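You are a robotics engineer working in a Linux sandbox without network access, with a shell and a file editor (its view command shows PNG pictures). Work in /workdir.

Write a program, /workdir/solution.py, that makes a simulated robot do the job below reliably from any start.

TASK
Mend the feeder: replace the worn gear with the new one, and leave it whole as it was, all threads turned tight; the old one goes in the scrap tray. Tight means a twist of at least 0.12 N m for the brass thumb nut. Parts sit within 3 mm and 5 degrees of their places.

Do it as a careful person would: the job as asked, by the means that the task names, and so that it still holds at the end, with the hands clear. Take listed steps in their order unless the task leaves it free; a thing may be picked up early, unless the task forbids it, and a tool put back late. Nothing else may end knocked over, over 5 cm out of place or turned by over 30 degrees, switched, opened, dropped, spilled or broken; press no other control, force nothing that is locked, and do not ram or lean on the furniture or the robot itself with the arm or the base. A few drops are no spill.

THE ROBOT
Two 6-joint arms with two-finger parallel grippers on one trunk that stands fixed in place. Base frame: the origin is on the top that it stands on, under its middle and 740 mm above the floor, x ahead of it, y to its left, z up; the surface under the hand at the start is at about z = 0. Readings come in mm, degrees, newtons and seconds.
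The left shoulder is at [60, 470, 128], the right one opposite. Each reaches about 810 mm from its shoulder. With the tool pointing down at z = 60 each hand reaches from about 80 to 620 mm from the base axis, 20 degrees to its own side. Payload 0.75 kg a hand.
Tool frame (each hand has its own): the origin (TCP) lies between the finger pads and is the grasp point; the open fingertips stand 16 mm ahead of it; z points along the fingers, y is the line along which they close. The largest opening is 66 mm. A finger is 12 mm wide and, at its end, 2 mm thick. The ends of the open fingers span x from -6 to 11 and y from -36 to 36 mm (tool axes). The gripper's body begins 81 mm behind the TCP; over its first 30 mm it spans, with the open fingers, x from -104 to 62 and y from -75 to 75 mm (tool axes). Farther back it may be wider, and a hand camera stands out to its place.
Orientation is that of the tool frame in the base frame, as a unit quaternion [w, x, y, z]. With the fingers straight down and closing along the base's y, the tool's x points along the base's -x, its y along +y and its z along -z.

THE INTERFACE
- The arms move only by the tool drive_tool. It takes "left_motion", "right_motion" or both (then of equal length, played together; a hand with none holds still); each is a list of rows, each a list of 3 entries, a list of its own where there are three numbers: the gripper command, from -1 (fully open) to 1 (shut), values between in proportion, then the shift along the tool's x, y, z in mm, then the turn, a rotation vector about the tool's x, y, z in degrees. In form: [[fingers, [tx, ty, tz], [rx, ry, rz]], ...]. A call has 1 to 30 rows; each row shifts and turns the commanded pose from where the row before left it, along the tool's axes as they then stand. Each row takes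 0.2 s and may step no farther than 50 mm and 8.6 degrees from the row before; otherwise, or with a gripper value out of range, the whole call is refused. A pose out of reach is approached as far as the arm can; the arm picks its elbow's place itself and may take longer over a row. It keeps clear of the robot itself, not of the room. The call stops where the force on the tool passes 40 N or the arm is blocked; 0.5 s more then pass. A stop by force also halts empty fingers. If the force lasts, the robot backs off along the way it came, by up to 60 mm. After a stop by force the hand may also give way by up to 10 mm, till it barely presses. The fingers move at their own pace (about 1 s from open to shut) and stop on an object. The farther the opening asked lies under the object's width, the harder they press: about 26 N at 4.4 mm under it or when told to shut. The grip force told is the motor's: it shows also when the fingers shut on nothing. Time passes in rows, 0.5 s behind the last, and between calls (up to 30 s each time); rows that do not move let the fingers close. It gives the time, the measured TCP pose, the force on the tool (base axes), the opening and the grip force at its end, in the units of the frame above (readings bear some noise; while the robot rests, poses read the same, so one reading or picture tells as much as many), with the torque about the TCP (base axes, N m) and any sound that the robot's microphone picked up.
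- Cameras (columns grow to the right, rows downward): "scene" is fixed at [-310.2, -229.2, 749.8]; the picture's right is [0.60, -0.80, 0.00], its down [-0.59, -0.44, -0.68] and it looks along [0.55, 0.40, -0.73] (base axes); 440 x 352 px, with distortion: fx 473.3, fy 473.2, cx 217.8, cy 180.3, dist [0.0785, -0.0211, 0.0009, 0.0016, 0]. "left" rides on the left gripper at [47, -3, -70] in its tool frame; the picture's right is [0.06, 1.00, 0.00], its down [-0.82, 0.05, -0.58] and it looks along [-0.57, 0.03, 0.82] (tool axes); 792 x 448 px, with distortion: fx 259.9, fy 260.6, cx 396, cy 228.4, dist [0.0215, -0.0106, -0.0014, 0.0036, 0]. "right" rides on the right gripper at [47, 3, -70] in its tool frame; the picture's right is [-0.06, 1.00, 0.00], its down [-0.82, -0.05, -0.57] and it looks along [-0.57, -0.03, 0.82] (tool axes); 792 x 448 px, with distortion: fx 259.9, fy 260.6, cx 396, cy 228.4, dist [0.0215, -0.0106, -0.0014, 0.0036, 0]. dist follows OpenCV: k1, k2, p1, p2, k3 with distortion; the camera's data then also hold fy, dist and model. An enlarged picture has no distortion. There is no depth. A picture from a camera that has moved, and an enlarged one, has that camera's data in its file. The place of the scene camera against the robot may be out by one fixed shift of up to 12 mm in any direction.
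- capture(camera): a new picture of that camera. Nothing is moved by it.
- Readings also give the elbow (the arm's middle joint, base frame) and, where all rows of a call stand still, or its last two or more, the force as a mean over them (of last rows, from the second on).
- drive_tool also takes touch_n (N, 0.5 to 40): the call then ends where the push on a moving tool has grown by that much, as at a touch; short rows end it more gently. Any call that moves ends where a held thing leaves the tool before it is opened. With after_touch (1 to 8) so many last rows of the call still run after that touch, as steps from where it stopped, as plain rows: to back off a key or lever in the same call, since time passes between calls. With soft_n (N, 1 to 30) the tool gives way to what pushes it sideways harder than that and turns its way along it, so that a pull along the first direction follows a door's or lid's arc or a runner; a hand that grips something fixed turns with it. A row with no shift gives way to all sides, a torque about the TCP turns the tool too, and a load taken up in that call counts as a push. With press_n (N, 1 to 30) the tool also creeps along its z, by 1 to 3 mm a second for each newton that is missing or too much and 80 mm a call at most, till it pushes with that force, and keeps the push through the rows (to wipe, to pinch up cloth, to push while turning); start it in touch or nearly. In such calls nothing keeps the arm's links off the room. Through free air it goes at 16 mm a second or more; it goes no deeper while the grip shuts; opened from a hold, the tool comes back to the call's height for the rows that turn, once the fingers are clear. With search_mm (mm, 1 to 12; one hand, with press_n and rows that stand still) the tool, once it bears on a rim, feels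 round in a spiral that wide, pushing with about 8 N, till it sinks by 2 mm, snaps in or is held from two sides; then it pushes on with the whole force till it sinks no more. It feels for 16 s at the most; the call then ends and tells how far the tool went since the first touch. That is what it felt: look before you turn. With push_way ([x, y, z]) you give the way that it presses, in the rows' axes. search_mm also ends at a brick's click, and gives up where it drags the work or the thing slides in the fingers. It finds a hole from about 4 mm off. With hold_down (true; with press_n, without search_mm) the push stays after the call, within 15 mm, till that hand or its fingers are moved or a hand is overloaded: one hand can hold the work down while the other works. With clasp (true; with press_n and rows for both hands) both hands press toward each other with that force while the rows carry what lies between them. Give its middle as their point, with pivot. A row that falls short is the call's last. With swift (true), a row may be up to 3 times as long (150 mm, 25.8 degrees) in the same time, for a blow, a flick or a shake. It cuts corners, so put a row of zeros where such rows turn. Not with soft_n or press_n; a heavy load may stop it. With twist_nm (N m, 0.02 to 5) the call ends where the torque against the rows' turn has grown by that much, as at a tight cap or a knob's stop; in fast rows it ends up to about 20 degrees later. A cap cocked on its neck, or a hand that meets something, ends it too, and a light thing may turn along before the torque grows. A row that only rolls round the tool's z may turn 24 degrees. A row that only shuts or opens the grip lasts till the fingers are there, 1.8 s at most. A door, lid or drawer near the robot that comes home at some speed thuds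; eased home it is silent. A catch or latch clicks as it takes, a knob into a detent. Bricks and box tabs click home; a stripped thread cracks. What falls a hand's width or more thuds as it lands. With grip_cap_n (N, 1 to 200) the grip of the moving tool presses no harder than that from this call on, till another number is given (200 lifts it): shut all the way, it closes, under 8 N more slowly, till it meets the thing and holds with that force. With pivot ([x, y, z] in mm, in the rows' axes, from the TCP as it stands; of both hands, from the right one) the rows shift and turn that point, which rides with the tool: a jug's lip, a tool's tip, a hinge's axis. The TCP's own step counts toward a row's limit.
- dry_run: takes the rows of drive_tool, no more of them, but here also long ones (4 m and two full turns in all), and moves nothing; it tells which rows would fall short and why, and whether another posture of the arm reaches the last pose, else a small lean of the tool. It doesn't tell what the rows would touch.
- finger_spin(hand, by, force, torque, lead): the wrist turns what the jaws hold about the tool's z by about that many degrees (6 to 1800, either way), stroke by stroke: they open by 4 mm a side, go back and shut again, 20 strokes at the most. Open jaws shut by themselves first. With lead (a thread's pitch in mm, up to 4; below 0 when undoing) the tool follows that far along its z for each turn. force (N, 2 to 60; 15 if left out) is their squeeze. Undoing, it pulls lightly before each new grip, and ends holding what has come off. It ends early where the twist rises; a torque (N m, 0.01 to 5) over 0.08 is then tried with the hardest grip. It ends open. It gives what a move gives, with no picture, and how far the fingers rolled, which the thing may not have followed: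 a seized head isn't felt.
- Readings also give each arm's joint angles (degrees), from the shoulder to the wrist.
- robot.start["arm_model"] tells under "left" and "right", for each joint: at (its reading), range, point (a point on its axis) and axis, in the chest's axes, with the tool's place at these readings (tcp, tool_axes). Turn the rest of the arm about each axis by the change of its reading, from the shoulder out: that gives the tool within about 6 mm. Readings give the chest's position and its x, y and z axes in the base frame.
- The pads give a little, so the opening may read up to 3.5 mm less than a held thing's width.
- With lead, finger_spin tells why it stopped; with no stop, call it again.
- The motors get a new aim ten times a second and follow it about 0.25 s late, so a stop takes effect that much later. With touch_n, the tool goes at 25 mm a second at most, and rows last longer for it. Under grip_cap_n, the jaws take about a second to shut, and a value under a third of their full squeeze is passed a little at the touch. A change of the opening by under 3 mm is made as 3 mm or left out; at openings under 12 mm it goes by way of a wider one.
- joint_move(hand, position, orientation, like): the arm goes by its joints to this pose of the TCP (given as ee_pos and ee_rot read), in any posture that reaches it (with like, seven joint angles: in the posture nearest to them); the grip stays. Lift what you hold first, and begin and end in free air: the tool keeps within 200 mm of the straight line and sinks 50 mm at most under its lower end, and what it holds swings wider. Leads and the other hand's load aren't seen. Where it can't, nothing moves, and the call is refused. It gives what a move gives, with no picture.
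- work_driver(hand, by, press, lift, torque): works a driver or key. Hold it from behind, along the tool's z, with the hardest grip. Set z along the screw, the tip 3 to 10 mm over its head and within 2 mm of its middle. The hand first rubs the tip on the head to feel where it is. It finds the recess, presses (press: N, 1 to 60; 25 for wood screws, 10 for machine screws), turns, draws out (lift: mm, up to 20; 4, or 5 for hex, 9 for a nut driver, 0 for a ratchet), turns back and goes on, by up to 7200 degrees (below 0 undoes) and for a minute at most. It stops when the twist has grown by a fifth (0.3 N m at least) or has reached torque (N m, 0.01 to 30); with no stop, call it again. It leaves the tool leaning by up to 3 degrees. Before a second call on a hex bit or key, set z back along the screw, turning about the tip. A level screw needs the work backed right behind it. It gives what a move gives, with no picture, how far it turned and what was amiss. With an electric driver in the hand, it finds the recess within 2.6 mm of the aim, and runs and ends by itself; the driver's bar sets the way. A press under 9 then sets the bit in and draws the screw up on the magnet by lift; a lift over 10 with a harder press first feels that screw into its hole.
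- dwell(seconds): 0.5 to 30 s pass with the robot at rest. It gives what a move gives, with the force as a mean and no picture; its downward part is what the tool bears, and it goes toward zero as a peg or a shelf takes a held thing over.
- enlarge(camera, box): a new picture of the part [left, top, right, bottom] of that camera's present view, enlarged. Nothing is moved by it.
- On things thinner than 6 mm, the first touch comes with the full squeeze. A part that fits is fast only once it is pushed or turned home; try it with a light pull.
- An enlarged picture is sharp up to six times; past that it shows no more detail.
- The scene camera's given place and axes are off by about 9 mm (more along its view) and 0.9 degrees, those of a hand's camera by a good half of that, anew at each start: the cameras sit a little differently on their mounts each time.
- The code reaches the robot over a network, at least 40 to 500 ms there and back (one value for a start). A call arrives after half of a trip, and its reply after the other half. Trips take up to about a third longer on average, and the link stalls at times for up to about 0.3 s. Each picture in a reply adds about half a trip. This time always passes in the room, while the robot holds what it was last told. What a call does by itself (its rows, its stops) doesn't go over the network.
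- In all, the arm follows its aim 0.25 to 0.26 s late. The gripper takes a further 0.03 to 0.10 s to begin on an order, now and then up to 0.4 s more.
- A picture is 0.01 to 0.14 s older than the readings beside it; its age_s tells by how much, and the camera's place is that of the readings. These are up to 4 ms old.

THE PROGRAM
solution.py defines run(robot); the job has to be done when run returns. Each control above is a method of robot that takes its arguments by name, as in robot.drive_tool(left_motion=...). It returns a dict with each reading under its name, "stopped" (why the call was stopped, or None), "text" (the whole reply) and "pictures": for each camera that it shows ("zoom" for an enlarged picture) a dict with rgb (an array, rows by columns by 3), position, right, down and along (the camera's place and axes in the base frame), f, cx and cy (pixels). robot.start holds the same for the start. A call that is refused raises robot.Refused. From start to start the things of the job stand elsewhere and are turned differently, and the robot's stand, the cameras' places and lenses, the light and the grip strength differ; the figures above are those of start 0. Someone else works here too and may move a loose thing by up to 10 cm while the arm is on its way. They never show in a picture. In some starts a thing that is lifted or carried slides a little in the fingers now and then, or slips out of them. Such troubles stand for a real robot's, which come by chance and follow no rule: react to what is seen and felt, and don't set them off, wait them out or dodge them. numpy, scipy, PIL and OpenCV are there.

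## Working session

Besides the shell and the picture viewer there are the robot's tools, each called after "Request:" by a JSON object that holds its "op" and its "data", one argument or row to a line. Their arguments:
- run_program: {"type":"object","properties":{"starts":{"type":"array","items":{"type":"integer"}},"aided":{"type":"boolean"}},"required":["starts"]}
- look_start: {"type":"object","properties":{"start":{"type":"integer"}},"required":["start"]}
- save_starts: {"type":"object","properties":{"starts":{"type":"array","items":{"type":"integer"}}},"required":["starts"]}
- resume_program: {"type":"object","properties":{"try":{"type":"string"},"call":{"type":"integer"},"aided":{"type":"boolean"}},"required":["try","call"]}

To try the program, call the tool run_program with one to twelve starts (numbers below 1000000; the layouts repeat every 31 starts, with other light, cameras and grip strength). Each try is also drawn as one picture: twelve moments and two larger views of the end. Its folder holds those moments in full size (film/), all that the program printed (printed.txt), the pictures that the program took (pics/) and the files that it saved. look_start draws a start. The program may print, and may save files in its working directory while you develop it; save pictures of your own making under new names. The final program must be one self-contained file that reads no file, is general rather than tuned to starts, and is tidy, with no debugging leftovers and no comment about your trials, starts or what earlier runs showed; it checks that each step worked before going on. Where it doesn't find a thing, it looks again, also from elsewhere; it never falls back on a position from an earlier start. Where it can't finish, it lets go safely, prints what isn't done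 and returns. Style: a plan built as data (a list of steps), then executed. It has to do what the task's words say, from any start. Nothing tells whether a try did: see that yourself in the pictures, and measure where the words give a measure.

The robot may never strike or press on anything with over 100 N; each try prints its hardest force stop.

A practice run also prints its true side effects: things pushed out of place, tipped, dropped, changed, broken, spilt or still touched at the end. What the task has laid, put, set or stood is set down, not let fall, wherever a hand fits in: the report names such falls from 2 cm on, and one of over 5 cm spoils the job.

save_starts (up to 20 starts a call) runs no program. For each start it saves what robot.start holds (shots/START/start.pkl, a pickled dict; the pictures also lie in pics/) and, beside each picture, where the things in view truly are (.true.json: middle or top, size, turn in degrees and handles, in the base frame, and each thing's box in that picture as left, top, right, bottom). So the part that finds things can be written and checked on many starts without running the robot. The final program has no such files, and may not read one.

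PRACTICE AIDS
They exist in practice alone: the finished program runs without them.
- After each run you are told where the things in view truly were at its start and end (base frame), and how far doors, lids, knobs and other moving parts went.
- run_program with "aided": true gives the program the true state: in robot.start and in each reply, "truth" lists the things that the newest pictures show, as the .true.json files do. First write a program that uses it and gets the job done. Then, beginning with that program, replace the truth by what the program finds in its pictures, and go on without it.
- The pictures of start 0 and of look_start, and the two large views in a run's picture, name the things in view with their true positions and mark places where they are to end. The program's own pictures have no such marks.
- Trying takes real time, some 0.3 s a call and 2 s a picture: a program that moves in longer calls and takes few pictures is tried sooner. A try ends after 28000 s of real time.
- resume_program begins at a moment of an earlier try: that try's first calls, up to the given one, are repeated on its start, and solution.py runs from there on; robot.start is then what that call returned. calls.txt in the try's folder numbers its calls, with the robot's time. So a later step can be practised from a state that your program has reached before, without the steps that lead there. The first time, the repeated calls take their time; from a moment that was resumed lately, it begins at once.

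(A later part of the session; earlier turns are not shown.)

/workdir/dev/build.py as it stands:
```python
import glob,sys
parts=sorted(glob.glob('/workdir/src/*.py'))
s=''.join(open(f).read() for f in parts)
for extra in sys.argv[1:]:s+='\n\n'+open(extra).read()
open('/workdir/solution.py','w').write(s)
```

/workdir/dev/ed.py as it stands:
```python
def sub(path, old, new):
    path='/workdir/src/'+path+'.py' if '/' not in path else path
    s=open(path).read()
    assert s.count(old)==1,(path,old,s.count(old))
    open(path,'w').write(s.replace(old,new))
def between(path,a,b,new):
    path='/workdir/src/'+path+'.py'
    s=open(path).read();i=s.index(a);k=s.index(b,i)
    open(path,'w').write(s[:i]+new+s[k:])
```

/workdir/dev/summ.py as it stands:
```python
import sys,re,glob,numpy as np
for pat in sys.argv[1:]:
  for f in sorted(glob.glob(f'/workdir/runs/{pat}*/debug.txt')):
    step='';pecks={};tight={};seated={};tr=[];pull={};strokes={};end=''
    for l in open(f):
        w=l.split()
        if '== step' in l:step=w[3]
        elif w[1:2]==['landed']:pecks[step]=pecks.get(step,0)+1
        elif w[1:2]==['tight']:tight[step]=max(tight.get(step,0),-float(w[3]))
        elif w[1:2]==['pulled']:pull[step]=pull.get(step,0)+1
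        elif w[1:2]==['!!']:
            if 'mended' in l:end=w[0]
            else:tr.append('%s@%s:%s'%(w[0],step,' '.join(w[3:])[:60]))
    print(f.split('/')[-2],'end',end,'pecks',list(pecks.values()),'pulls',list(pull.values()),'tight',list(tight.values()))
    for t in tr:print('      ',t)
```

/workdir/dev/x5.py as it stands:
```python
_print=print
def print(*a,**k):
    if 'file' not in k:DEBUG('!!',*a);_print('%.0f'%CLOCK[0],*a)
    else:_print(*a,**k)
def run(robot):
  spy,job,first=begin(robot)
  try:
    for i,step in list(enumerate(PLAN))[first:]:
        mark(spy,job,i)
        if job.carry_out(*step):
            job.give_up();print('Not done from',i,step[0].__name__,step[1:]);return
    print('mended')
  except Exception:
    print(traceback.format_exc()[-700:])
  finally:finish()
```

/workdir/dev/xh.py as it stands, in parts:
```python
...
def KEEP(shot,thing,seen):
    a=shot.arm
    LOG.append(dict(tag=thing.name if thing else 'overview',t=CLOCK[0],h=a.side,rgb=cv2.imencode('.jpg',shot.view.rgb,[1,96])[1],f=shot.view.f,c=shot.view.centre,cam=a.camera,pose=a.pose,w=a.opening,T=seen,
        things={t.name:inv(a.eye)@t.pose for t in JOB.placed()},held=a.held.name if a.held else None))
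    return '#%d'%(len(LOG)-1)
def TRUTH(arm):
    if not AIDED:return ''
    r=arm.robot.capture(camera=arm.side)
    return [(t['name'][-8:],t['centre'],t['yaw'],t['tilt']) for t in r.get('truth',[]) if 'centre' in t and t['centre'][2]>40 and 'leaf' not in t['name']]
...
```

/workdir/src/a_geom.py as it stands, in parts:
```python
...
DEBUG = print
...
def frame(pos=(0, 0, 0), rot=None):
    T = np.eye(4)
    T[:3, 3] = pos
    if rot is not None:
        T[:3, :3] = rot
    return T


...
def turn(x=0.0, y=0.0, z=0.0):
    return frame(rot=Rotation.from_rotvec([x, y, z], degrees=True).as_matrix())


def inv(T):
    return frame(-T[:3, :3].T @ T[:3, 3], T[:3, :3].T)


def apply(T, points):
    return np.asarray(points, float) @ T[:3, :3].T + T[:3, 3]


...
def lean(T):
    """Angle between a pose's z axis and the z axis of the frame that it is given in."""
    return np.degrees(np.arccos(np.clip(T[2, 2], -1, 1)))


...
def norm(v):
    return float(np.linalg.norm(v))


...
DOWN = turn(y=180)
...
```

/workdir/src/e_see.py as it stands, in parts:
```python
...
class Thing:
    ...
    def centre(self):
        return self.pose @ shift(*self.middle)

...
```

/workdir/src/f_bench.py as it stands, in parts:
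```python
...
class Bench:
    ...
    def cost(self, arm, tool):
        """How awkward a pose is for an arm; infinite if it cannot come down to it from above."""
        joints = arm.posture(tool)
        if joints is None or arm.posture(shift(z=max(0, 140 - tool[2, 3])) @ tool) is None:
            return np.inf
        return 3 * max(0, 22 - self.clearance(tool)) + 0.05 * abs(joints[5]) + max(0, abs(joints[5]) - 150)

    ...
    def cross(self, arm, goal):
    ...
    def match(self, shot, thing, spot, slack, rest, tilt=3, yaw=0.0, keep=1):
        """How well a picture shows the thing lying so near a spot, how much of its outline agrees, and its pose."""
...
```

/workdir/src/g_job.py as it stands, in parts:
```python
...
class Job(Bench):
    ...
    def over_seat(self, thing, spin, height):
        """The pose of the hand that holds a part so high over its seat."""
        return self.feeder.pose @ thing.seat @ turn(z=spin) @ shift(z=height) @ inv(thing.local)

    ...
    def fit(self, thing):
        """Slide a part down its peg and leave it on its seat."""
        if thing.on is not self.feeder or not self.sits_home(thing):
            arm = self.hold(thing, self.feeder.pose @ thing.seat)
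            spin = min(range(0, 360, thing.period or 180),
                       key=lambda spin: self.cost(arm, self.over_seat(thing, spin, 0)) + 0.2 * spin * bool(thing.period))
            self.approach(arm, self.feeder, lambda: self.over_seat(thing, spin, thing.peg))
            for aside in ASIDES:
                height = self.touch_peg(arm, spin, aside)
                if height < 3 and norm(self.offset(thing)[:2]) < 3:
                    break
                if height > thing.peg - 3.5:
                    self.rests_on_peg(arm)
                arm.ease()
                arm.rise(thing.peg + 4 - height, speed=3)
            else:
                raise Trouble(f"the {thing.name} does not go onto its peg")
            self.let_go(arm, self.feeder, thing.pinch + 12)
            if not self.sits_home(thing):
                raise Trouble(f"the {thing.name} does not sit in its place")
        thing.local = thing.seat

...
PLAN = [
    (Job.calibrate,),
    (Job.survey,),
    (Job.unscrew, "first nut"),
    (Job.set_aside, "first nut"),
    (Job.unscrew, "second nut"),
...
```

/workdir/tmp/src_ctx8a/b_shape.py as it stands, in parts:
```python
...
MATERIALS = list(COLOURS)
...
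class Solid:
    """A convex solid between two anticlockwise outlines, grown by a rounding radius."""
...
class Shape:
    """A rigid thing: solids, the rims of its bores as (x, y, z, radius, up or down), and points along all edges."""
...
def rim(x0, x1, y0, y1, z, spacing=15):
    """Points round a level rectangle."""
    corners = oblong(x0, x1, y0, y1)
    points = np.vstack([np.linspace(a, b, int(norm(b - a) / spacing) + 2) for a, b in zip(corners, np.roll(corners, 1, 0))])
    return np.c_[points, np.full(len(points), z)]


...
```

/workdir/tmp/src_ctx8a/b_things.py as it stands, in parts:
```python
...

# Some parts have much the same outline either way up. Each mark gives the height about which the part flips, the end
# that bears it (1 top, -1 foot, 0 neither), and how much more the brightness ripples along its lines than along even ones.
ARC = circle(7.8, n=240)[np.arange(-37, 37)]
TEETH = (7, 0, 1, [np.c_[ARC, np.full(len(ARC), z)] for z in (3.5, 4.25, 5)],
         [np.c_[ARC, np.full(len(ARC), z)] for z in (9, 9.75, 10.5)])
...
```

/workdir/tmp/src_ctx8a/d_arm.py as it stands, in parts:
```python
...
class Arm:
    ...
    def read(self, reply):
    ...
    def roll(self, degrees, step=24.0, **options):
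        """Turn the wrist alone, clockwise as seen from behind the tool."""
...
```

Request:
{"op": "run_program", "data": {
  "starts": [63,67,71]
}}

```text
start 63: the program ran to its end; ended at 1163 s after 816 calls; force stops 0; side effects: none; picture: runs/043_start63/film.png
truly, at the start (base frame, mm): filament feeder middle [132.0, -17.0, 46.0], turned -110.0 degrees; new gear middle [99.0, 177.0, 16.0], turned -93.0 degrees; idler lever middle [118.0, -28.0, 68.0], turned -110.0 degrees; feeder cover middle [132.0, -17.0, 89.0], turned -110.0 degrees; brass thumb nut middle [144.0, 16.0, 93.0], turned -110.0 degrees; brass thumb nut middle [119.0, -50.0, 93.0], turned -110.0 degrees; worn gear middle [132.0, -17.0, 65.0], turned -110.0 degrees; scrap tray top [40.0, -172.0, 4.0], turned -102.0 degrees; feeder leaflet middle [322.0, 67.0, 133.0], turned -89.0 degrees; spares board middle [81.0, 224.0, 8.0], turned -64.0 degrees; scrap tray middle [40.0, -172.0, 11.0], turned -102.0 degrees
truly, at the end (base frame, mm): filament feeder middle [134.0, -5.0, 46.0], turned -111.0 degrees; new gear middle [134.0, -5.0, 65.0], turned -20.0 degrees; idler lever middle [120.0, -16.0, 68.0], turned -112.0 degrees; feeder cover middle [134.0, -5.0, 89.0], turned -111.0 degrees; brass thumb nut middle [146.0, 27.0, 93.0], turned -7.0 degrees; brass thumb nut middle [121.0, -38.0, 93.0], turned -26.0 degrees; worn gear middle [42.0, -174.0, 11.0], turned 18.0 degrees; scrap tray top [40.0, -172.0, 4.0], turned -102.0 degrees; spares board middle [81.0, 224.0, 8.0], turned -64.0 degrees; scrap tray middle [40.0, -172.0, 11.0], turned -102.0 degrees; feeder leaflet middle [322.0, 67.0, 133.0], turned -89.0 degrees
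640 Trouble: the cover is not to be seen.
1163 mended

start 67: the program ran to its end; ended at 1115 s after 752 calls; force stops 0; side effects: none; picture: runs/043_start67/film.png
truly, at the start (base frame, mm): filament feeder middle [158.0, 22.0, 46.0], turned -63.0 degrees; new gear middle [71.0, 311.0, 16.0], turned 65.0 degrees; idler lever middle [157.0, 4.0, 68.0], turned -63.0 degrees; feeder cover middle [158.0, 22.0, 89.0], turned -63.0 degrees; brass thumb nut middle [142.0, 53.0, 93.0], turned -63.0 degrees; brass thumb nut middle [174.0, -9.0, 93.0], turned -63.0 degrees; worn gear middle [158.0, 22.0, 65.0], turned -63.0 degrees; scrap tray top [129.0, -185.0, 4.0], turned -77.0 degrees; feeder leaflet middle [375.0, 157.0, 133.0], turned -100.0 degrees; scrap tray middle [129.0, -185.0, 11.0], turned -77.0 degrees; spares board middle [119.0, 231.0, 8.0], turned -103.0 degrees
truly, at the end (base frame, mm): filament feeder middle [158.0, 22.0, 46.0], turned -70.0 degrees; new gear middle [158.0, 22.0, 65.0], turned -4.0 degrees; idler lever middle [155.0, 4.0, 68.0], turned -69.0 degrees; feeder cover middle [159.0, 22.0, 89.0], turned -70.0 degrees; brass thumb nut middle [146.0, 55.0, 93.0], turned 25.0 degrees; brass thumb nut middle [170.0, -11.0, 93.0], turned 5.0 degrees; worn gear middle [129.0, -187.0, 11.0], turned -17.0 degrees; scrap tray top [129.0, -185.0, 4.0], turned -77.0 degrees; spares board middle [119.0, 231.0, 8.0], turned -103.0 degrees; scrap tray middle [129.0, -185.0, 11.0], turned -77.0 degrees; feeder leaflet middle [375.0, 157.0, 133.0], turned -100.0 degrees
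1114 mended

start 71: the program ran to its end; ended at 1025 s after 831 calls; force stops 0; side effects: none; picture: runs/043_start71/film.png
truly, at the start (base frame, mm): filament feeder middle [140.0, 45.0, 46.0], turned 52.0 degrees; new gear middle [50.0, -155.0, 16.0], turned 154.0 degrees; idler lever middle [156.0, 51.0, 68.0], turned 52.0 degrees; feeder cover middle [140.0, 45.0, 89.0], turned 52.0 degrees; brass thumb nut middle [118.0, 18.0, 93.0], turned 52.0 degrees; brass thumb nut middle [161.0, 72.0, 93.0], turned 52.0 degrees; worn gear middle [140.0, 45.0, 65.0], turned 52.0 degrees; scrap tray top [73.0, 203.0, 4.0], turned 93.0 degrees; scrap tray middle [73.0, 203.0, 11.0], turned 93.0 degrees
truly, at the end (base frame, mm): filament feeder middle [130.0, 51.0, 46.0], turned 44.0 degrees; new gear middle [130.0, 51.0, 65.0], turned -164.0 degrees; idler lever middle [147.0, 55.0, 68.0], turned 43.0 degrees; feeder cover middle [130.0, 50.0, 89.0], turned 44.0 degrees; brass thumb nut middle [105.0, 27.0, 93.0], turned 115.0 degrees; brass thumb nut middle [155.0, 75.0, 93.0], turned 140.0 degrees; worn gear middle [72.0, 207.0, 11.0], turned 3.0 degrees; scrap tray top [73.0, 202.0, 4.0], turned 93.0 degrees; scrap tray middle [73.0, 202.0, 11.0], turned 93.0 degrees; spares board middle [118.0, -166.0, 8.0], turned 106.0 degrees
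523 Trouble: the new gear is not to be seen.
1025 mended
```

```bash
cd /workdir; cp -r src tmp/src_ctx9a; cat > dev/final.py <<'E'
import glob,re,ast
HEAD='''"""Mend the filament feeder: swap its worn gear for the new one, put it together again and turn the nuts tight.

PLAN, at the end of the file, lists the steps. Things are found by fitting their shapes to the edges in the hand
cameras' pictures, and since the joints' readings are off, every move near a thing is aimed from a fresh picture of it.
Each step checks its result; after a mishap the hands back off, whatever is lost is searched for, and the step is redone.
"""
'''
s=''.join(open(f).read() for f in sorted(glob.glob('/workdir/src/*.py')))
s=HEAD+'\n'.join(l for l in s.split('\n') if not re.match(r'\s*DEBUG(\(| = )',l))
assert not re.search('DEBUG|KEEP|TRUTH',s)
ast.parse(s)
open('/workdir/tmp/final.py','w').write(s)
E
python3 dev/final.py; python3 dev/lint.py tmp/final.py; awk 'length>120 {print NR": "$0}' tmp/final.py; wc -l tmp/final.py; python3 dev/summ.py 043 | tail -40
```

```text
undefined names []
unused defs []
unused names ['_']
attrs set, never read []
attrs unknown ['Refused', 'drive_tool', 'enlarge']
long [5, 213, 225, 267, 301, 366, 931, 1308, 1410, 1483, 1665]
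5: Each step checks its result; after a mishap the hands back off, whatever is lost is searched for, and the step is redone.
213:     points = np.vstack([np.linspace(a, b, int(norm(b - a) / spacing) + 2) for a, b in zip(corners, np.roll(corners, 1, 0))])
225:     return Shape([Solid(MATERIALS[s.material], apply(T, s.low), apply(T, s.high), s.rounding, s.weight, s.crease, s.foot)
267:     points = np.vstack([rim(*(np.interp(z, heights, bound) for bound in bounds), z, 6) for z in np.arange(16.1, -81, -5)])
301: # that bears it (1 top, -1 foot, 0 neither), and how much more the brightness ripples along its lines than along even ones.
366:         steep = cv2.dilate(cv2.morphologyEx(light, cv2.MORPH_GRADIENT, np.ones((4, 4))), np.ones((2 * int(reach) + 1,) * 2))
931:         rows, columns = np.nonzero((strength >= cv2.dilate(strength, np.ones((reach, reach)))) & (strength > (0.02 if thing.colour else 0.1)))
1308:                 hidden = any(norm(np.cross(other.centre[:3, 3] - eye, sight)) < min(other.radius + 6, 30) for other in known)
1410:         poses = np.array([frame(point, spin[:3, :3]) for spin in (turn(z=yaw) for yaw in range(0, 360, 30)) for point in grid])
1483:             options.append((100 + min(lean(release @ inv(grip)), 150) + 0.3 * lean(pose @ grip @ DOWN), grip, rest.width + 11, release))
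1665:                        key=lambda spin: self.cost(arm, self.over_seat(thing, spin, 0)) + 0.2 * spin * bool(thing.period))
1928 tmp/final.py
043_start63 end 1163 pecks [1, 1, 1, 1, 1] pulls [1, 1, 1, 1] tight [0.3, 0.34]
       640@11:the cover is not to be seen.
043_start67 end 1114 pecks [2, 2, 1, 1, 1] pulls [1, 1, 1, 1] tight [0.28, 0.28]
043_start71 end 1025 pecks [2, 1, 1, 1, 1] pulls [1, 1, 1, 1] tight [0.28, 0.26]
       523@9:the new gear is not to be seen.
```

View /workdir/runs/043_start71/film.png

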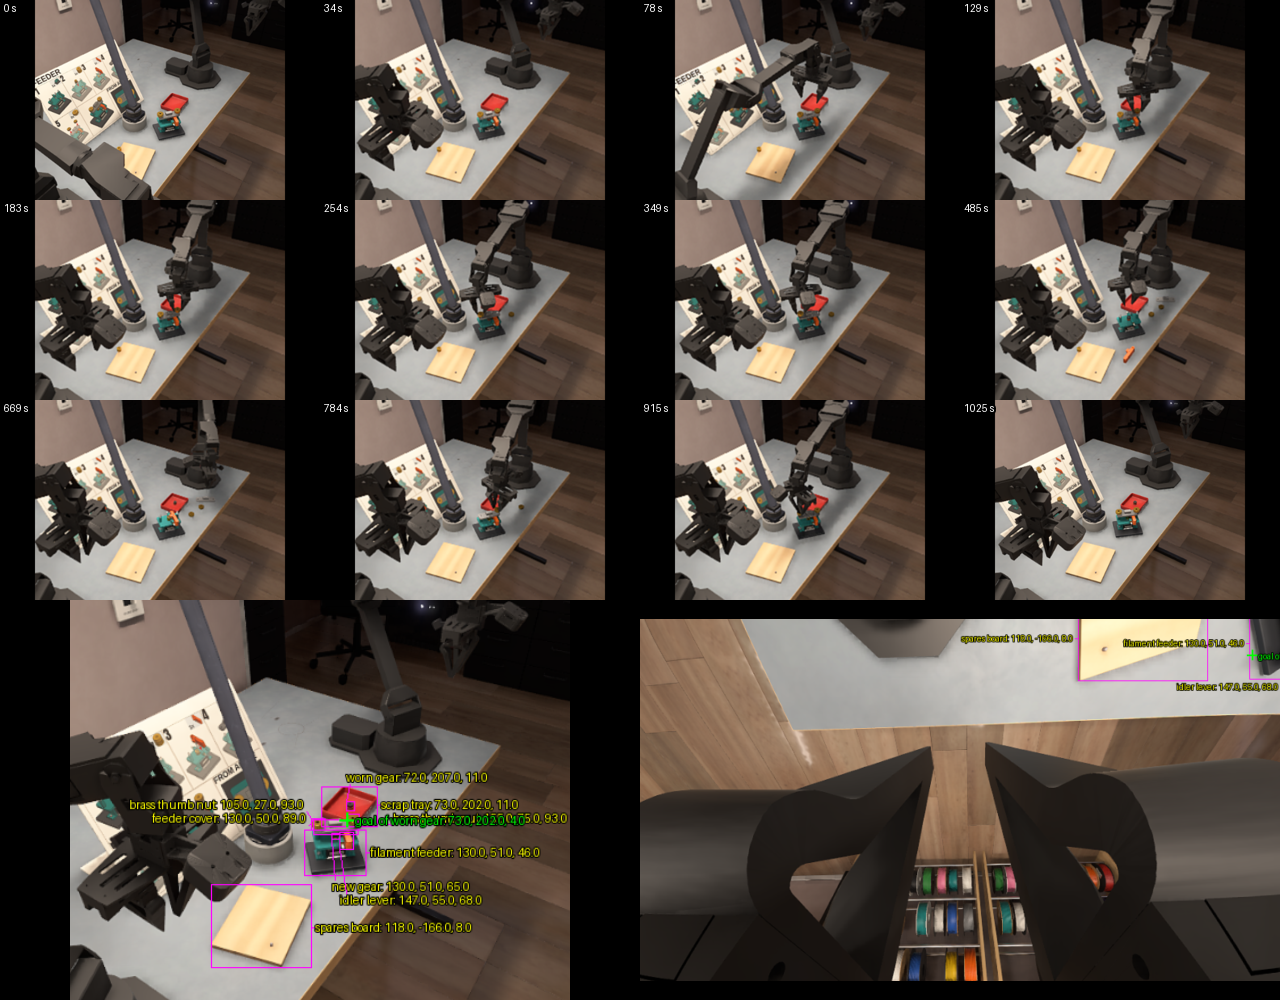

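```bash
cd /workdir; PYTHONPATH=dev python3 - <<'E'
from ed import *
sub('b_shape','''    points = np.vstack([np.linspace(a, b, int(norm(b - a) / spacing) + 2) for a, b in zip(corners, np.roll(corners, 1, 0))])
''','''    sides = zip(corners, np.roll(corners, 1, 0))
    points = np.vstack([np.linspace(a, b, int(norm(b - a) / spacing) + 2) for a, b in sides])
''')
sub('b_shape','''    return Shape([Solid(MATERIALS[s.material], apply(T, s.low), apply(T, s.high), s.rounding, s.weight, s.crease, s.foot)
                  for shape, T in shapes for s in shape.solids], spacing=2)
''','''    return Shape([Solid(MATERIALS[s.material], apply(T, s.low), apply(T, s.high), s.rounding, s.weight,
                        s.crease, s.foot) for shape, T in shapes for s in shape.solids], spacing=2)
''')
sub('b_things','''    points = np.vstack([rim(*(np.interp(z, heights, bound) for bound in bounds), z, 6) for z in np.arange(16.1, -81, -5)])
    points = points + [0, opening / 2, 0]
''','''    rims = [rim(*(np.interp(z, heights, bound) for bound in bounds), z, 6) for z in np.arange(16.1, -81, -5)]
    points = np.vstack(rims) + [0, opening / 2, 0]
''')
sub('b_things','''# Some parts have much the same outline either way up. Each mark gives the height about which the part flips, the end
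# that bears it (1 top, -1 foot, 0 neither), and how much more the brightness ripples along its lines than along even ones.
''','''# Some parts have much the same outline either way up. Each mark gives the height about which the part flips, the end
# that bears the mark (1 top, -1 foot, 0 neither), and how many times more the brightness ripples along its first lines
# than along its second.
''')
sub('c_view','''        steep = cv2.dilate(cv2.morphologyEx(light, cv2.MORPH_GRADIENT, np.ones((4, 4))), np.ones((2 * int(reach) + 1,) * 2))
''','''        steep = cv2.morphologyEx(light, cv2.MORPH_GRADIENT, np.ones((4, 4)))
        steep = cv2.dilate(steep, np.ones((2 * int(reach) + 1,) * 2))
''')
sub('e_see','''        rows, columns = np.nonzero((strength >= cv2.dilate(strength, np.ones((reach, reach)))) & (strength > (0.02 if thing.colour else 0.1)))
''','''        peaks = strength >= cv2.dilate(strength, np.ones((reach, reach)))
        rows, columns = np.nonzero(peaks & (strength > (0.02 if thing.colour else 0.1)))
''')
sub('f_bench','''                hidden = any(norm(np.cross(other.centre[:3, 3] - eye, sight)) < min(other.radius + 6, 30) for other in known)
''','''                hidden = any(norm(np.cross(other.centre[:3, 3] - eye, sight)) < min(other.radius + 6, 30)
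                             for other in known)
''')
sub('f_bench','''        poses = np.array([frame(point, spin[:3, :3]) for spin in (turn(z=yaw) for yaw in range(0, 360, 30)) for point in grid])
''','''        spins = [turn(z=yaw)[:3, :3] for yaw in range(0, 360, 30)]
        poses = np.array([frame(point, spin) for spin in spins for point in grid])
''')
sub('g_job','''            options.append((100 + min(lean(release @ inv(grip)), 150) + 0.3 * lean(pose @ grip @ DOWN), grip, rest.width + 11, release))
''','''            askew = min(lean(release @ inv(grip)), 150) + 0.3 * lean(pose @ grip @ DOWN)
            options.append((100 + askew, grip, rest.width + 11, release))
''')
sub('g_job','''            spin = min(range(0, 360, thing.period or 180),
                       key=lambda spin: self.cost(arm, self.over_seat(thing, spin, 0)) + 0.2 * spin * bool(thing.period))
''','''            spin = min(range(0, 360, thing.period or 180), key=lambda spin:
                       self.cost(arm, self.over_seat(thing, spin, 0)) + 0.2 * spin * bool(thing.period))
''')
E
python3 - <<'E'
s=open('/workdir/dev/final.py').read()
a=s.index('PLAN, at the end');b=s.index('"""\n\'\'\'')
s=s[:a]+'''PLAN, at the end of the file, lists the steps. Things are found by fitting their shapes to the edges in the hand
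cameras' pictures. The joints' readings are off, so every move near a thing is aimed from a fresh picture of it. Each
step checks its result; after a mishap the hands back off, whatever is lost is searched for, and the step is redone.
'''+s[b:]
open('/workdir/dev/final.py','w').write(s)
E
python3 dev/final.py; python3 dev/lint.py tmp/final.py; python3 dev/build.py dev/xh.py dev/x5.py
```

```text
undefined names []
unused defs []
unused names ['_']
attrs set, never read []
attrs unknown ['Refused', 'drive_tool', 'enlarge']
long []
```

Request:
{"op": "run_program", "data": {
  "starts": [72,73,74,75,76,77,78,79,80,81,82,83]
}}

```text
start 72: the program ran to its end; ended at 961 s after 746 calls; force stops 0; side effects: none; picture: runs/044_start72/film.png
truly, at the start (base frame, mm): filament feeder middle [217.0, 39.0, 46.0], turned -107.0 degrees; new gear middle [153.0, 242.0, 16.0], turned 98.0 degrees; idler lever middle [204.0, 27.0, 68.0], turned -107.0 degrees; feeder cover middle [217.0, 39.0, 89.0], turned -107.0 degrees; brass thumb nut middle [227.0, 72.0, 93.0], turned -107.0 degrees; brass thumb nut middle [206.0, 5.0, 93.0], turned -107.0 degrees; worn gear middle [217.0, 39.0, 65.0], turned -107.0 degrees; scrap tray top [123.0, -131.0, 4.0], turned -83.0 degrees; feeder leaflet middle [422.0, 171.0, 133.0], turned -82.0 degrees; scrap tray middle [123.0, -131.0, 11.0], turned -83.0 degrees; spares board middle [92.0, 232.0, 8.0], turned -78.0 degrees
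truly, at the end (base frame, mm): filament feeder middle [211.0, 40.0, 46.0], turned -117.0 degrees; new gear middle [211.0, 40.0, 65.0], turned 128.0 degrees; idler lever middle [197.0, 31.0, 68.0], turned -118.0 degrees; feeder cover middle [212.0, 40.0, 89.0], turned -117.0 degrees; brass thumb nut middle [227.0, 71.0, 93.0], turned -27.0 degrees; brass thumb nut middle [196.0, 9.0, 93.0], turned -148.0 degrees; worn gear middle [122.0, -133.0, 11.0], turned 156.0 degrees; scrap tray top [123.0, -130.0, 4.0], turned -83.0 degrees; spares board middle [92.0, 232.0, 8.0], turned -78.0 degrees; feeder leaflet middle [422.0, 171.0, 133.0], turned -82.0 degrees; scrap tray middle [123.0, -130.0, 11.0], turned -83.0 degrees
961 mended

start 73: the program ran to its end; ended at 1022 s after 772 calls; force stops 0; side effects: none; picture: runs/044_start73/film.png
truly, at the start (base frame, mm): filament feeder middle [161.0, 48.0, 46.0], turned -22.0 degrees; new gear middle [172.0, 332.0, 16.0], turned 104.0 degrees; idler lever middle [172.0, 34.0, 68.0], turned -22.0 degrees; feeder cover middle [161.0, 48.0, 89.0], turned -22.0 degrees; brass thumb nut middle [129.0, 61.0, 93.0], turned -22.0 degrees; brass thumb nut middle [194.0, 34.0, 93.0], turned -22.0 degrees; worn gear middle [161.0, 48.0, 65.0], turned -22.0 degrees; scrap tray top [133.0, -155.0, 4.0], turned -94.0 degrees; feeder leaflet middle [409.0, 133.0, 133.0], turned -74.0 degrees; scrap tray middle [133.0, -155.0, 11.0], turned -94.0 degrees; spares board middle [135.0, 265.0, 8.0], turned -72.0 degrees
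truly, at the end (base frame, mm): filament feeder middle [158.0, 47.0, 46.0], turned -15.0 degrees; new gear middle [158.0, 47.0, 65.0], turned 61.0 degrees; idler lever middle [170.0, 35.0, 68.0], turned -16.0 degrees; feeder cover middle [158.0, 47.0, 89.0], turned -15.0 degrees; brass thumb nut middle [124.0, 56.0, 93.0], turned 30.0 degrees; brass thumb nut middle [192.0, 38.0, 93.0], turned -168.0 degrees; worn gear middle [132.0, -155.0, 11.0], turned -4.0 degrees; scrap tray top [133.0, -155.0, 4.0], turned -94.0 degrees; spares board middle [135.0, 265.0, 8.0], turned -72.0 degrees; scrap tray middle [133.0, -155.0, 11.0], turned -94.0 degrees; feeder leaflet middle [409.0, 133.0, 133.0], turned -74.0 degrees
547 Trouble: the cover is not to be seen.
1022 mended

start 74: the program ran to its end; ended at 1074 s after 696 calls; force stops 0; side effects: none; picture: runs/044_start74/film.png
truly, at the start (base frame, mm): filament feeder middle [209.0, 31.0, 46.0], turned -63.0 degrees; new gear middle [138.0, 230.0, 16.0], turned 102.0 degrees; idler lever middle [208.0, 14.0, 68.0], turned -63.0 degrees; feeder cover middle [209.0, 31.0, 89.0], turned -63.0 degrees; brass thumb nut middle [193.0, 62.0, 93.0], turned -63.0 degrees; brass thumb nut middle [225.0, 0.0, 93.0], turned -63.0 degrees; worn gear middle [209.0, 31.0, 65.0], turned -63.0 degrees; scrap tray top [167.0, -121.0, 4.0], turned -71.0 degrees; feeder leaflet middle [396.0, 133.0, 133.0], turned -89.0 degrees; spares board middle [154.0, 252.0, 8.0], turned -126.0 degrees; scrap tray middle [167.0, -121.0, 11.0], turned -71.0 degrees
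truly, at the end (base frame, mm): filament feeder middle [208.0, 33.0, 46.0], turned -65.0 degrees; new gear middle [208.0, 33.0, 65.0], turned 8.0 degrees; idler lever middle [206.0, 16.0, 68.0], turned -65.0 degrees; feeder cover middle [207.0, 33.0, 89.0], turned -65.0 degrees; brass thumb nut middle [193.0, 65.0, 93.0], turned 35.0 degrees; brass thumb nut middle [223.0, 1.0, 93.0], turned 31.0 degrees; worn gear middle [167.0, -124.0, 11.0], turned -11.0 degrees; scrap tray top [167.0, -121.0, 4.0], turned -71.0 degrees; spares board middle [154.0, 252.0, 8.0], turned -126.0 degrees; feeder leaflet middle [396.0, 133.0, 133.0], turned -89.0 degrees; scrap tray middle [167.0, -121.0, 11.0], turned -71.0 degrees
1074 mended

start 75: the program ran to its end; ended at 1432 s after 1046 calls; force stops 1, the hardest at 40 N; side effects: none; picture: runs/044_start75/film.png
truly, at the start (base frame, mm): filament feeder middle [130.0, -53.0, 46.0], turned -13.0 degrees; new gear middle [195.0, 209.0, 16.0], turned 23.0 degrees; idler lever middle [143.0, -66.0, 68.0], turned -13.0 degrees; feeder cover middle [130.0, -53.0, 89.0], turned -13.0 degrees; brass thumb nut middle [96.0, -46.0, 93.0], turned -13.0 degrees; brass thumb nut middle [164.0, -61.0, 93.0], turned -13.0 degrees; worn gear middle [130.0, -53.0, 65.0], turned -13.0 degrees; scrap tray top [157.0, -241.0, 4.0], turned -105.0 degrees; scrap tray middle [157.0, -241.0, 11.0], turned -105.0 degrees; spares board middle [122.0, 227.0, 8.0], turned -61.0 degrees; feeder leaflet middle [393.0, -27.0, 133.0], turned -86.0 degrees
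truly, at the end (base frame, mm): filament feeder middle [131.0, -52.0, 46.0], turned -8.0 degrees; new gear middle [132.0, -52.0, 65.0], turned -20.0 degrees; idler lever middle [145.0, -63.0, 68.0], turned -7.0 degrees; feeder cover middle [131.0, -52.0, 89.0], turned -8.0 degrees; brass thumb nut middle [97.0, -47.0, 93.0], turned 178.0 degrees; brass thumb nut middle [166.0, -57.0, 93.0], turned -38.0 degrees; worn gear middle [155.0, -242.0, 11.0], turned 15.0 degrees; scrap tray top [157.0, -240.0, 4.0], turned -105.0 degrees; scrap tray middle [157.0, -240.0, 11.0], turned -105.0 degrees; spares board middle [122.0, 227.0, 8.0], turned -61.0 degrees
698 Trouble: something is in the right hand's way.
709 Trouble: something is in the right hand's way.
839 Trouble: the right arm met something on its way.
1432 mended

start 76: the program ran to its end; ended at 873 s after 644 calls; force stops 0; side effects: none; picture: runs/044_start76/film.png
truly, at the start (base frame, mm): filament feeder middle [229.0, 40.0, 46.0], turned -75.0 degrees; new gear middle [92.0, 264.0, 16.0], turned -122.0 degrees; idler lever middle [224.0, 23.0, 68.0], turned -75.0 degrees; feeder cover middle [229.0, 40.0, 89.0], turned -75.0 degrees; brass thumb nut middle [220.0, 74.0, 93.0], turned -75.0 degrees; brass thumb nut middle [238.0, 6.0, 93.0], turned -75.0 degrees; worn gear middle [229.0, 40.0, 65.0], turned -75.0 degrees; scrap tray top [143.0, -154.0, 4.0], turned -51.0 degrees; feeder leaflet middle [412.0, 64.0, 133.0], turned -92.0 degrees; spares board middle [166.0, 222.0, 8.0], turned -69.0 degrees; scrap tray middle [143.0, -154.0, 11.0], turned -51.0 degrees
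truly, at the end (base frame, mm): filament feeder middle [226.0, 40.0, 46.0], turned -83.0 degrees; new gear middle [226.0, 40.0, 65.0], turned -22.0 degrees; idler lever middle [219.0, 23.0, 68.0], turned -81.0 degrees; feeder cover middle [225.0, 41.0, 89.0], turned -83.0 degrees; brass thumb nut middle [221.0, 75.0, 93.0], turned 56.0 degrees; brass thumb nut middle [230.0, 5.0, 93.0], turned -29.0 degrees; worn gear middle [142.0, -156.0, 11.0], turned -21.0 degrees; scrap tray top [143.0, -154.0, 4.0], turned -51.0 degrees; spares board middle [166.0, 222.0, 8.0], turned -69.0 degrees; scrap tray middle [143.0, -154.0, 11.0], turned -51.0 degrees
873 mended

start 77: the program ran to its end; ended at 1174 s after 887 calls; force stops 0; side effects: none; picture: runs/044_start77/film.png
truly, at the start (base frame, mm): filament feeder middle [123.0, 21.0, 46.0], turned 65.0 degrees; new gear middle [98.0, -160.0, 16.0], turned -1.0 degrees; idler lever middle [137.0, 31.0, 68.0], turned 65.0 degrees; feeder cover middle [123.0, 21.0, 89.0], turned 65.0 degrees; brass thumb nut middle [108.0, -11.0, 93.0], turned 65.0 degrees; brass thumb nut middle [137.0, 53.0, 93.0], turned 65.0 degrees; worn gear middle [123.0, 21.0, 65.0], turned 65.0 degrees; scrap tray top [18.0, 196.0, 4.0], turned 100.0 degrees
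truly, at the end (base frame, mm): filament feeder middle [117.0, 25.0, 46.0], turned 68.0 degrees; new gear middle [117.0, 24.0, 65.0], turned -107.0 degrees; idler lever middle [131.0, 35.0, 68.0], turned 67.0 degrees; feeder cover middle [118.0, 25.0, 89.0], turned 67.0 degrees; brass thumb nut middle [104.0, -8.0, 93.0], turned -74.0 degrees; brass thumb nut middle [131.0, 57.0, 93.0], turned -104.0 degrees; worn gear middle [17.0, 196.0, 11.0], turned -21.0 degrees; scrap tray middle [18.0, 196.0, 11.0], turned 100.0 degrees; spares board middle [37.0, -184.0, 8.0], turned 65.0 degrees
576 Trouble: the new gear is not to be seen.
1174 mended

start 78: the program ran to its end; ended at 1159 s after 739 calls; force stops 0; side effects: none; picture: runs/044_start78/film.png
truly, at the start (base frame, mm): filament feeder middle [141.0, -54.0, 46.0], turned -130.0 degrees; new gear middle [193.0, 275.0, 16.0], turned -64.0 degrees; idler lever middle [124.0, -59.0, 68.0], turned -130.0 degrees; feeder cover middle [141.0, -54.0, 89.0], turned -130.0 degrees; brass thumb nut middle [163.0, -27.0, 93.0], turned -130.0 degrees; brass thumb nut middle [118.0, -80.0, 93.0], turned -130.0 degrees; scrap tray top [136.0, -244.0, 4.0], turned -110.0 degrees; scrap tray middle [136.0, -244.0, 11.0], turned -110.0 degrees; spares board middle [151.0, 233.0, 8.0], turned -82.0 degrees; feeder leaflet middle [423.0, -38.0, 133.0], turned -110.0 degrees
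truly, at the end (base frame, mm): filament feeder middle [139.0, -49.0, 46.0], turned -122.0 degrees; idler lever middle [124.0, -57.0, 68.0], turned -122.0 degrees; feeder cover middle [139.0, -48.0, 89.0], turned -122.0 degrees; brass thumb nut middle [158.0, -19.0, 93.0], turned -70.0 degrees; brass thumb nut middle [121.0, -78.0, 93.0], turned -142.0 degrees; worn gear middle [137.0, -248.0, 11.0], turned -20.0 degrees; scrap tray top [136.0, -244.0, 4.0], turned -110.0 degrees; scrap tray middle [136.0, -244.0, 11.0], turned -110.0 degrees; spares board middle [151.0, 233.0, 8.0], turned -82.0 degrees
1158 mended

start 79: the program ran to its end; ended at 1139 s after 682 calls; force stops 0; side effects: none; picture: runs/044_start79/film.png
truly, at the start (base frame, mm): filament feeder middle [209.0, -55.0, 46.0], turned 122.0 degrees; new gear middle [142.0, -254.0, 16.0], turned -51.0 degrees; idler lever middle [209.0, -38.0, 68.0], turned 122.0 degrees; feeder cover middle [209.0, -55.0, 89.0], turned 122.0 degrees; brass thumb nut middle [227.0, -85.0, 93.0], turned 122.0 degrees; brass thumb nut middle [190.0, -26.0, 93.0], turned 122.0 degrees; scrap tray top [132.0, 168.0, 4.0], turned 59.0 degrees; spares board middle [172.0, -288.0, 8.0], turned 99.0 degrees; scrap tray middle [132.0, 168.0, 11.0], turned 59.0 degrees
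truly, at the end (base frame, mm): filament feeder middle [200.0, -62.0, 46.0], turned 129.0 degrees; new gear middle [200.0, -62.0, 65.0], turned -72.0 degrees; idler lever middle [197.0, -44.0, 68.0], turned 129.0 degrees; feeder cover middle [200.0, -62.0, 89.0], turned 129.0 degrees; brass thumb nut middle [222.0, -89.0, 93.0], turned -138.0 degrees; brass thumb nut middle [177.0, -35.0, 93.0], turned -166.0 degrees; worn gear middle [130.0, 171.0, 11.0], turned -179.0 degrees; scrap tray top [132.0, 168.0, 4.0], turned 59.0 degrees; spares board middle [172.0, -288.0, 8.0], turned 99.0 degrees; scrap tray middle [132.0, 168.0, 11.0], turned 59.0 degrees
1139 mended

start 80: the program ran to its end; ended at 938 s after 701 calls; force stops 0; side effects: none; picture: runs/044_start80/film.png
truly, at the start (base frame, mm): filament feeder middle [200.0, 104.0, 46.0], turned -147.0 degrees; idler lever middle [183.0, 103.0, 68.0], turned -147.0 degrees; feeder cover middle [200.0, 104.0, 89.0], turned -147.0 degrees; brass thumb nut middle [229.0, 123.0, 93.0], turned -147.0 degrees; brass thumb nut middle [171.0, 84.0, 93.0], turned -147.0 degrees; scrap tray top [184.0, -128.0, 4.0], turned -84.0 degrees; scrap tray middle [184.0, -128.0, 11.0], turned -84.0 degrees; feeder leaflet middle [423.0, 178.0, 133.0], turned -98.0 degrees; spares board middle [161.0, 301.0, 8.0], turned -60.0 degrees
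truly, at the end (base frame, mm): filament feeder middle [193.0, 110.0, 46.0], turned -151.0 degrees; idler lever middle [175.0, 110.0, 68.0], turned -151.0 degrees; feeder cover middle [193.0, 110.0, 89.0], turned -151.0 degrees; brass thumb nut middle [224.0, 127.0, 93.0], turned -53.0 degrees; brass thumb nut middle [162.0, 93.0, 93.0], turned -52.0 degrees; worn gear middle [184.0, -132.0, 11.0], turned 10.0 degrees; scrap tray top [184.0, -127.0, 4.0], turned -84.0 degrees; spares board middle [161.0, 301.0, 8.0], turned -60.0 degrees; feeder leaflet middle [423.0, 178.0, 133.0], turned -98.0 degrees; scrap tray middle [184.0, -127.0, 11.0], turned -84.0 degrees
938 mended

start 81: the program ran to its end; ended at 1082 s after 758 calls; force stops 0; side effects: none; picture: runs/044_start81/film.png
truly, at the start (base frame, mm): filament feeder middle [155.0, -37.0, 46.0], turned -88.0 degrees; new gear middle [70.0, 239.0, 16.0], turned -67.0 degrees; idler lever middle [146.0, -52.0, 68.0], turned -88.0 degrees; feeder cover middle [155.0, -37.0, 89.0], turned -88.0 degrees; brass thumb nut middle [154.0, -2.0, 93.0], turned -88.0 degrees; brass thumb nut middle [156.0, -72.0, 93.0], turned -88.0 degrees; scrap tray top [189.0, -236.0, 4.0], turned -80.0 degrees; feeder leaflet middle [370.0, 12.0, 133.0], turned -86.0 degrees; scrap tray middle [189.0, -236.0, 11.0], turned -80.0 degrees; spares board middle [109.0, 240.0, 8.0], turned -102.0 degrees
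truly, at the end (base frame, mm): filament feeder middle [154.0, -39.0, 46.0], turned -90.0 degrees; idler lever middle [145.0, -54.0, 68.0], turned -91.0 degrees; feeder cover middle [154.0, -38.0, 89.0], turned -90.0 degrees; brass thumb nut middle [155.0, -4.0, 93.0], turned 9.0 degrees; brass thumb nut middle [154.0, -74.0, 93.0], turned 4.0 degrees; worn gear middle [187.0, -237.0, 11.0], turned -18.0 degrees; scrap tray top [189.0, -235.0, 4.0], turned -80.0 degrees; scrap tray middle [189.0, -235.0, 11.0], turned -80.0 degrees; spares board middle [108.0, 240.0, 8.0], turned -102.0 degrees
505 Trouble: the new gear is not to be seen.
1082 mended

start 82: the program ran to its end; ended at 1011 s after 725 calls; force stops 0; side effects: none; picture: runs/044_start82/film.png
truly, at the start (base frame, mm): filament feeder middle [158.0, 38.0, 46.0], turned -80.0 degrees; idler lever middle [152.0, 22.0, 68.0], turned -80.0 degrees; feeder cover middle [158.0, 38.0, 89.0], turned -80.0 degrees; brass thumb nut middle [152.0, 73.0, 93.0], turned -80.0 degrees; brass thumb nut middle [164.0, 4.0, 93.0], turned -80.0 degrees; scrap tray top [130.0, -152.0, 4.0], turned -63.0 degrees; feeder leaflet middle [405.0, 161.0, 133.0], turned -88.0 degrees; spares board middle [183.0, 264.0, 8.0], turned -108.0 degrees; scrap tray middle [130.0, -152.0, 11.0], turned -63.0 degrees
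truly, at the end (base frame, mm): filament feeder middle [155.0, 34.0, 46.0], turned -85.0 degrees; idler lever middle [148.0, 19.0, 68.0], turned -86.0 degrees; feeder cover middle [155.0, 34.0, 89.0], turned -85.0 degrees; brass thumb nut middle [152.0, 69.0, 93.0], turned -12.0 degrees; brass thumb nut middle [158.0, -1.0, 93.0], turned 14.0 degrees; worn gear middle [130.0, -153.0, 11.0], turned -3.0 degrees; scrap tray top [130.0, -152.0, 4.0], turned -63.0 degrees; spares board middle [183.0, 264.0, 8.0], turned -108.0 degrees; feeder leaflet middle [405.0, 161.0, 133.0], turned -88.0 degrees; scrap tray middle [130.0, -152.0, 11.0], turned -63.0 degrees
1011 mended

start 83: the program ran to its end; ended at 1094 s after 706 calls; force stops 0; side effects: none; picture: runs/044_start83/film.png
truly, at the start (base frame, mm): filament feeder middle [184.0, 25.0, 46.0], turned -127.0 degrees; new gear middle [154.0, 332.0, 7.0], turned 107.0 degrees; idler lever middle [167.0, 19.0, 68.0], turned -127.0 degrees; feeder cover middle [184.0, 25.0, 89.0], turned -127.0 degrees; brass thumb nut middle [205.0, 53.0, 93.0], turned -127.0 degrees; brass thumb nut middle [163.0, -3.0, 93.0], turned -127.0 degrees; scrap tray top [195.0, -128.0, 4.0], turned -95.0 degrees; feeder leaflet middle [397.0, -32.0, 133.0], turned -94.0 degrees; scrap tray middle [195.0, -128.0, 11.0], turned -95.0 degrees; spares board middle [109.0, 203.0, 8.0], turned -80.0 degrees
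truly, at the end (base frame, mm): filament feeder middle [186.0, 28.0, 46.0], turned -119.0 degrees; idler lever middle [171.0, 20.0, 68.0], turned -120.0 degrees; feeder cover middle [186.0, 28.0, 89.0], turned -119.0 degrees; brass thumb nut middle [203.0, 59.0, 93.0], turned -22.0 degrees; brass thumb nut middle [169.0, -3.0, 93.0], turned -26.0 degrees; worn gear middle [197.0, -128.0, 11.0], turned 143.0 degrees; scrap tray top [195.0, -127.0, 4.0], turned -95.0 degrees; spares board middle [109.0, 203.0, 8.0], turned -80.0 degrees; scrap tray middle [195.0, -127.0, 11.0], turned -95.0 degrees
1094 mended
```

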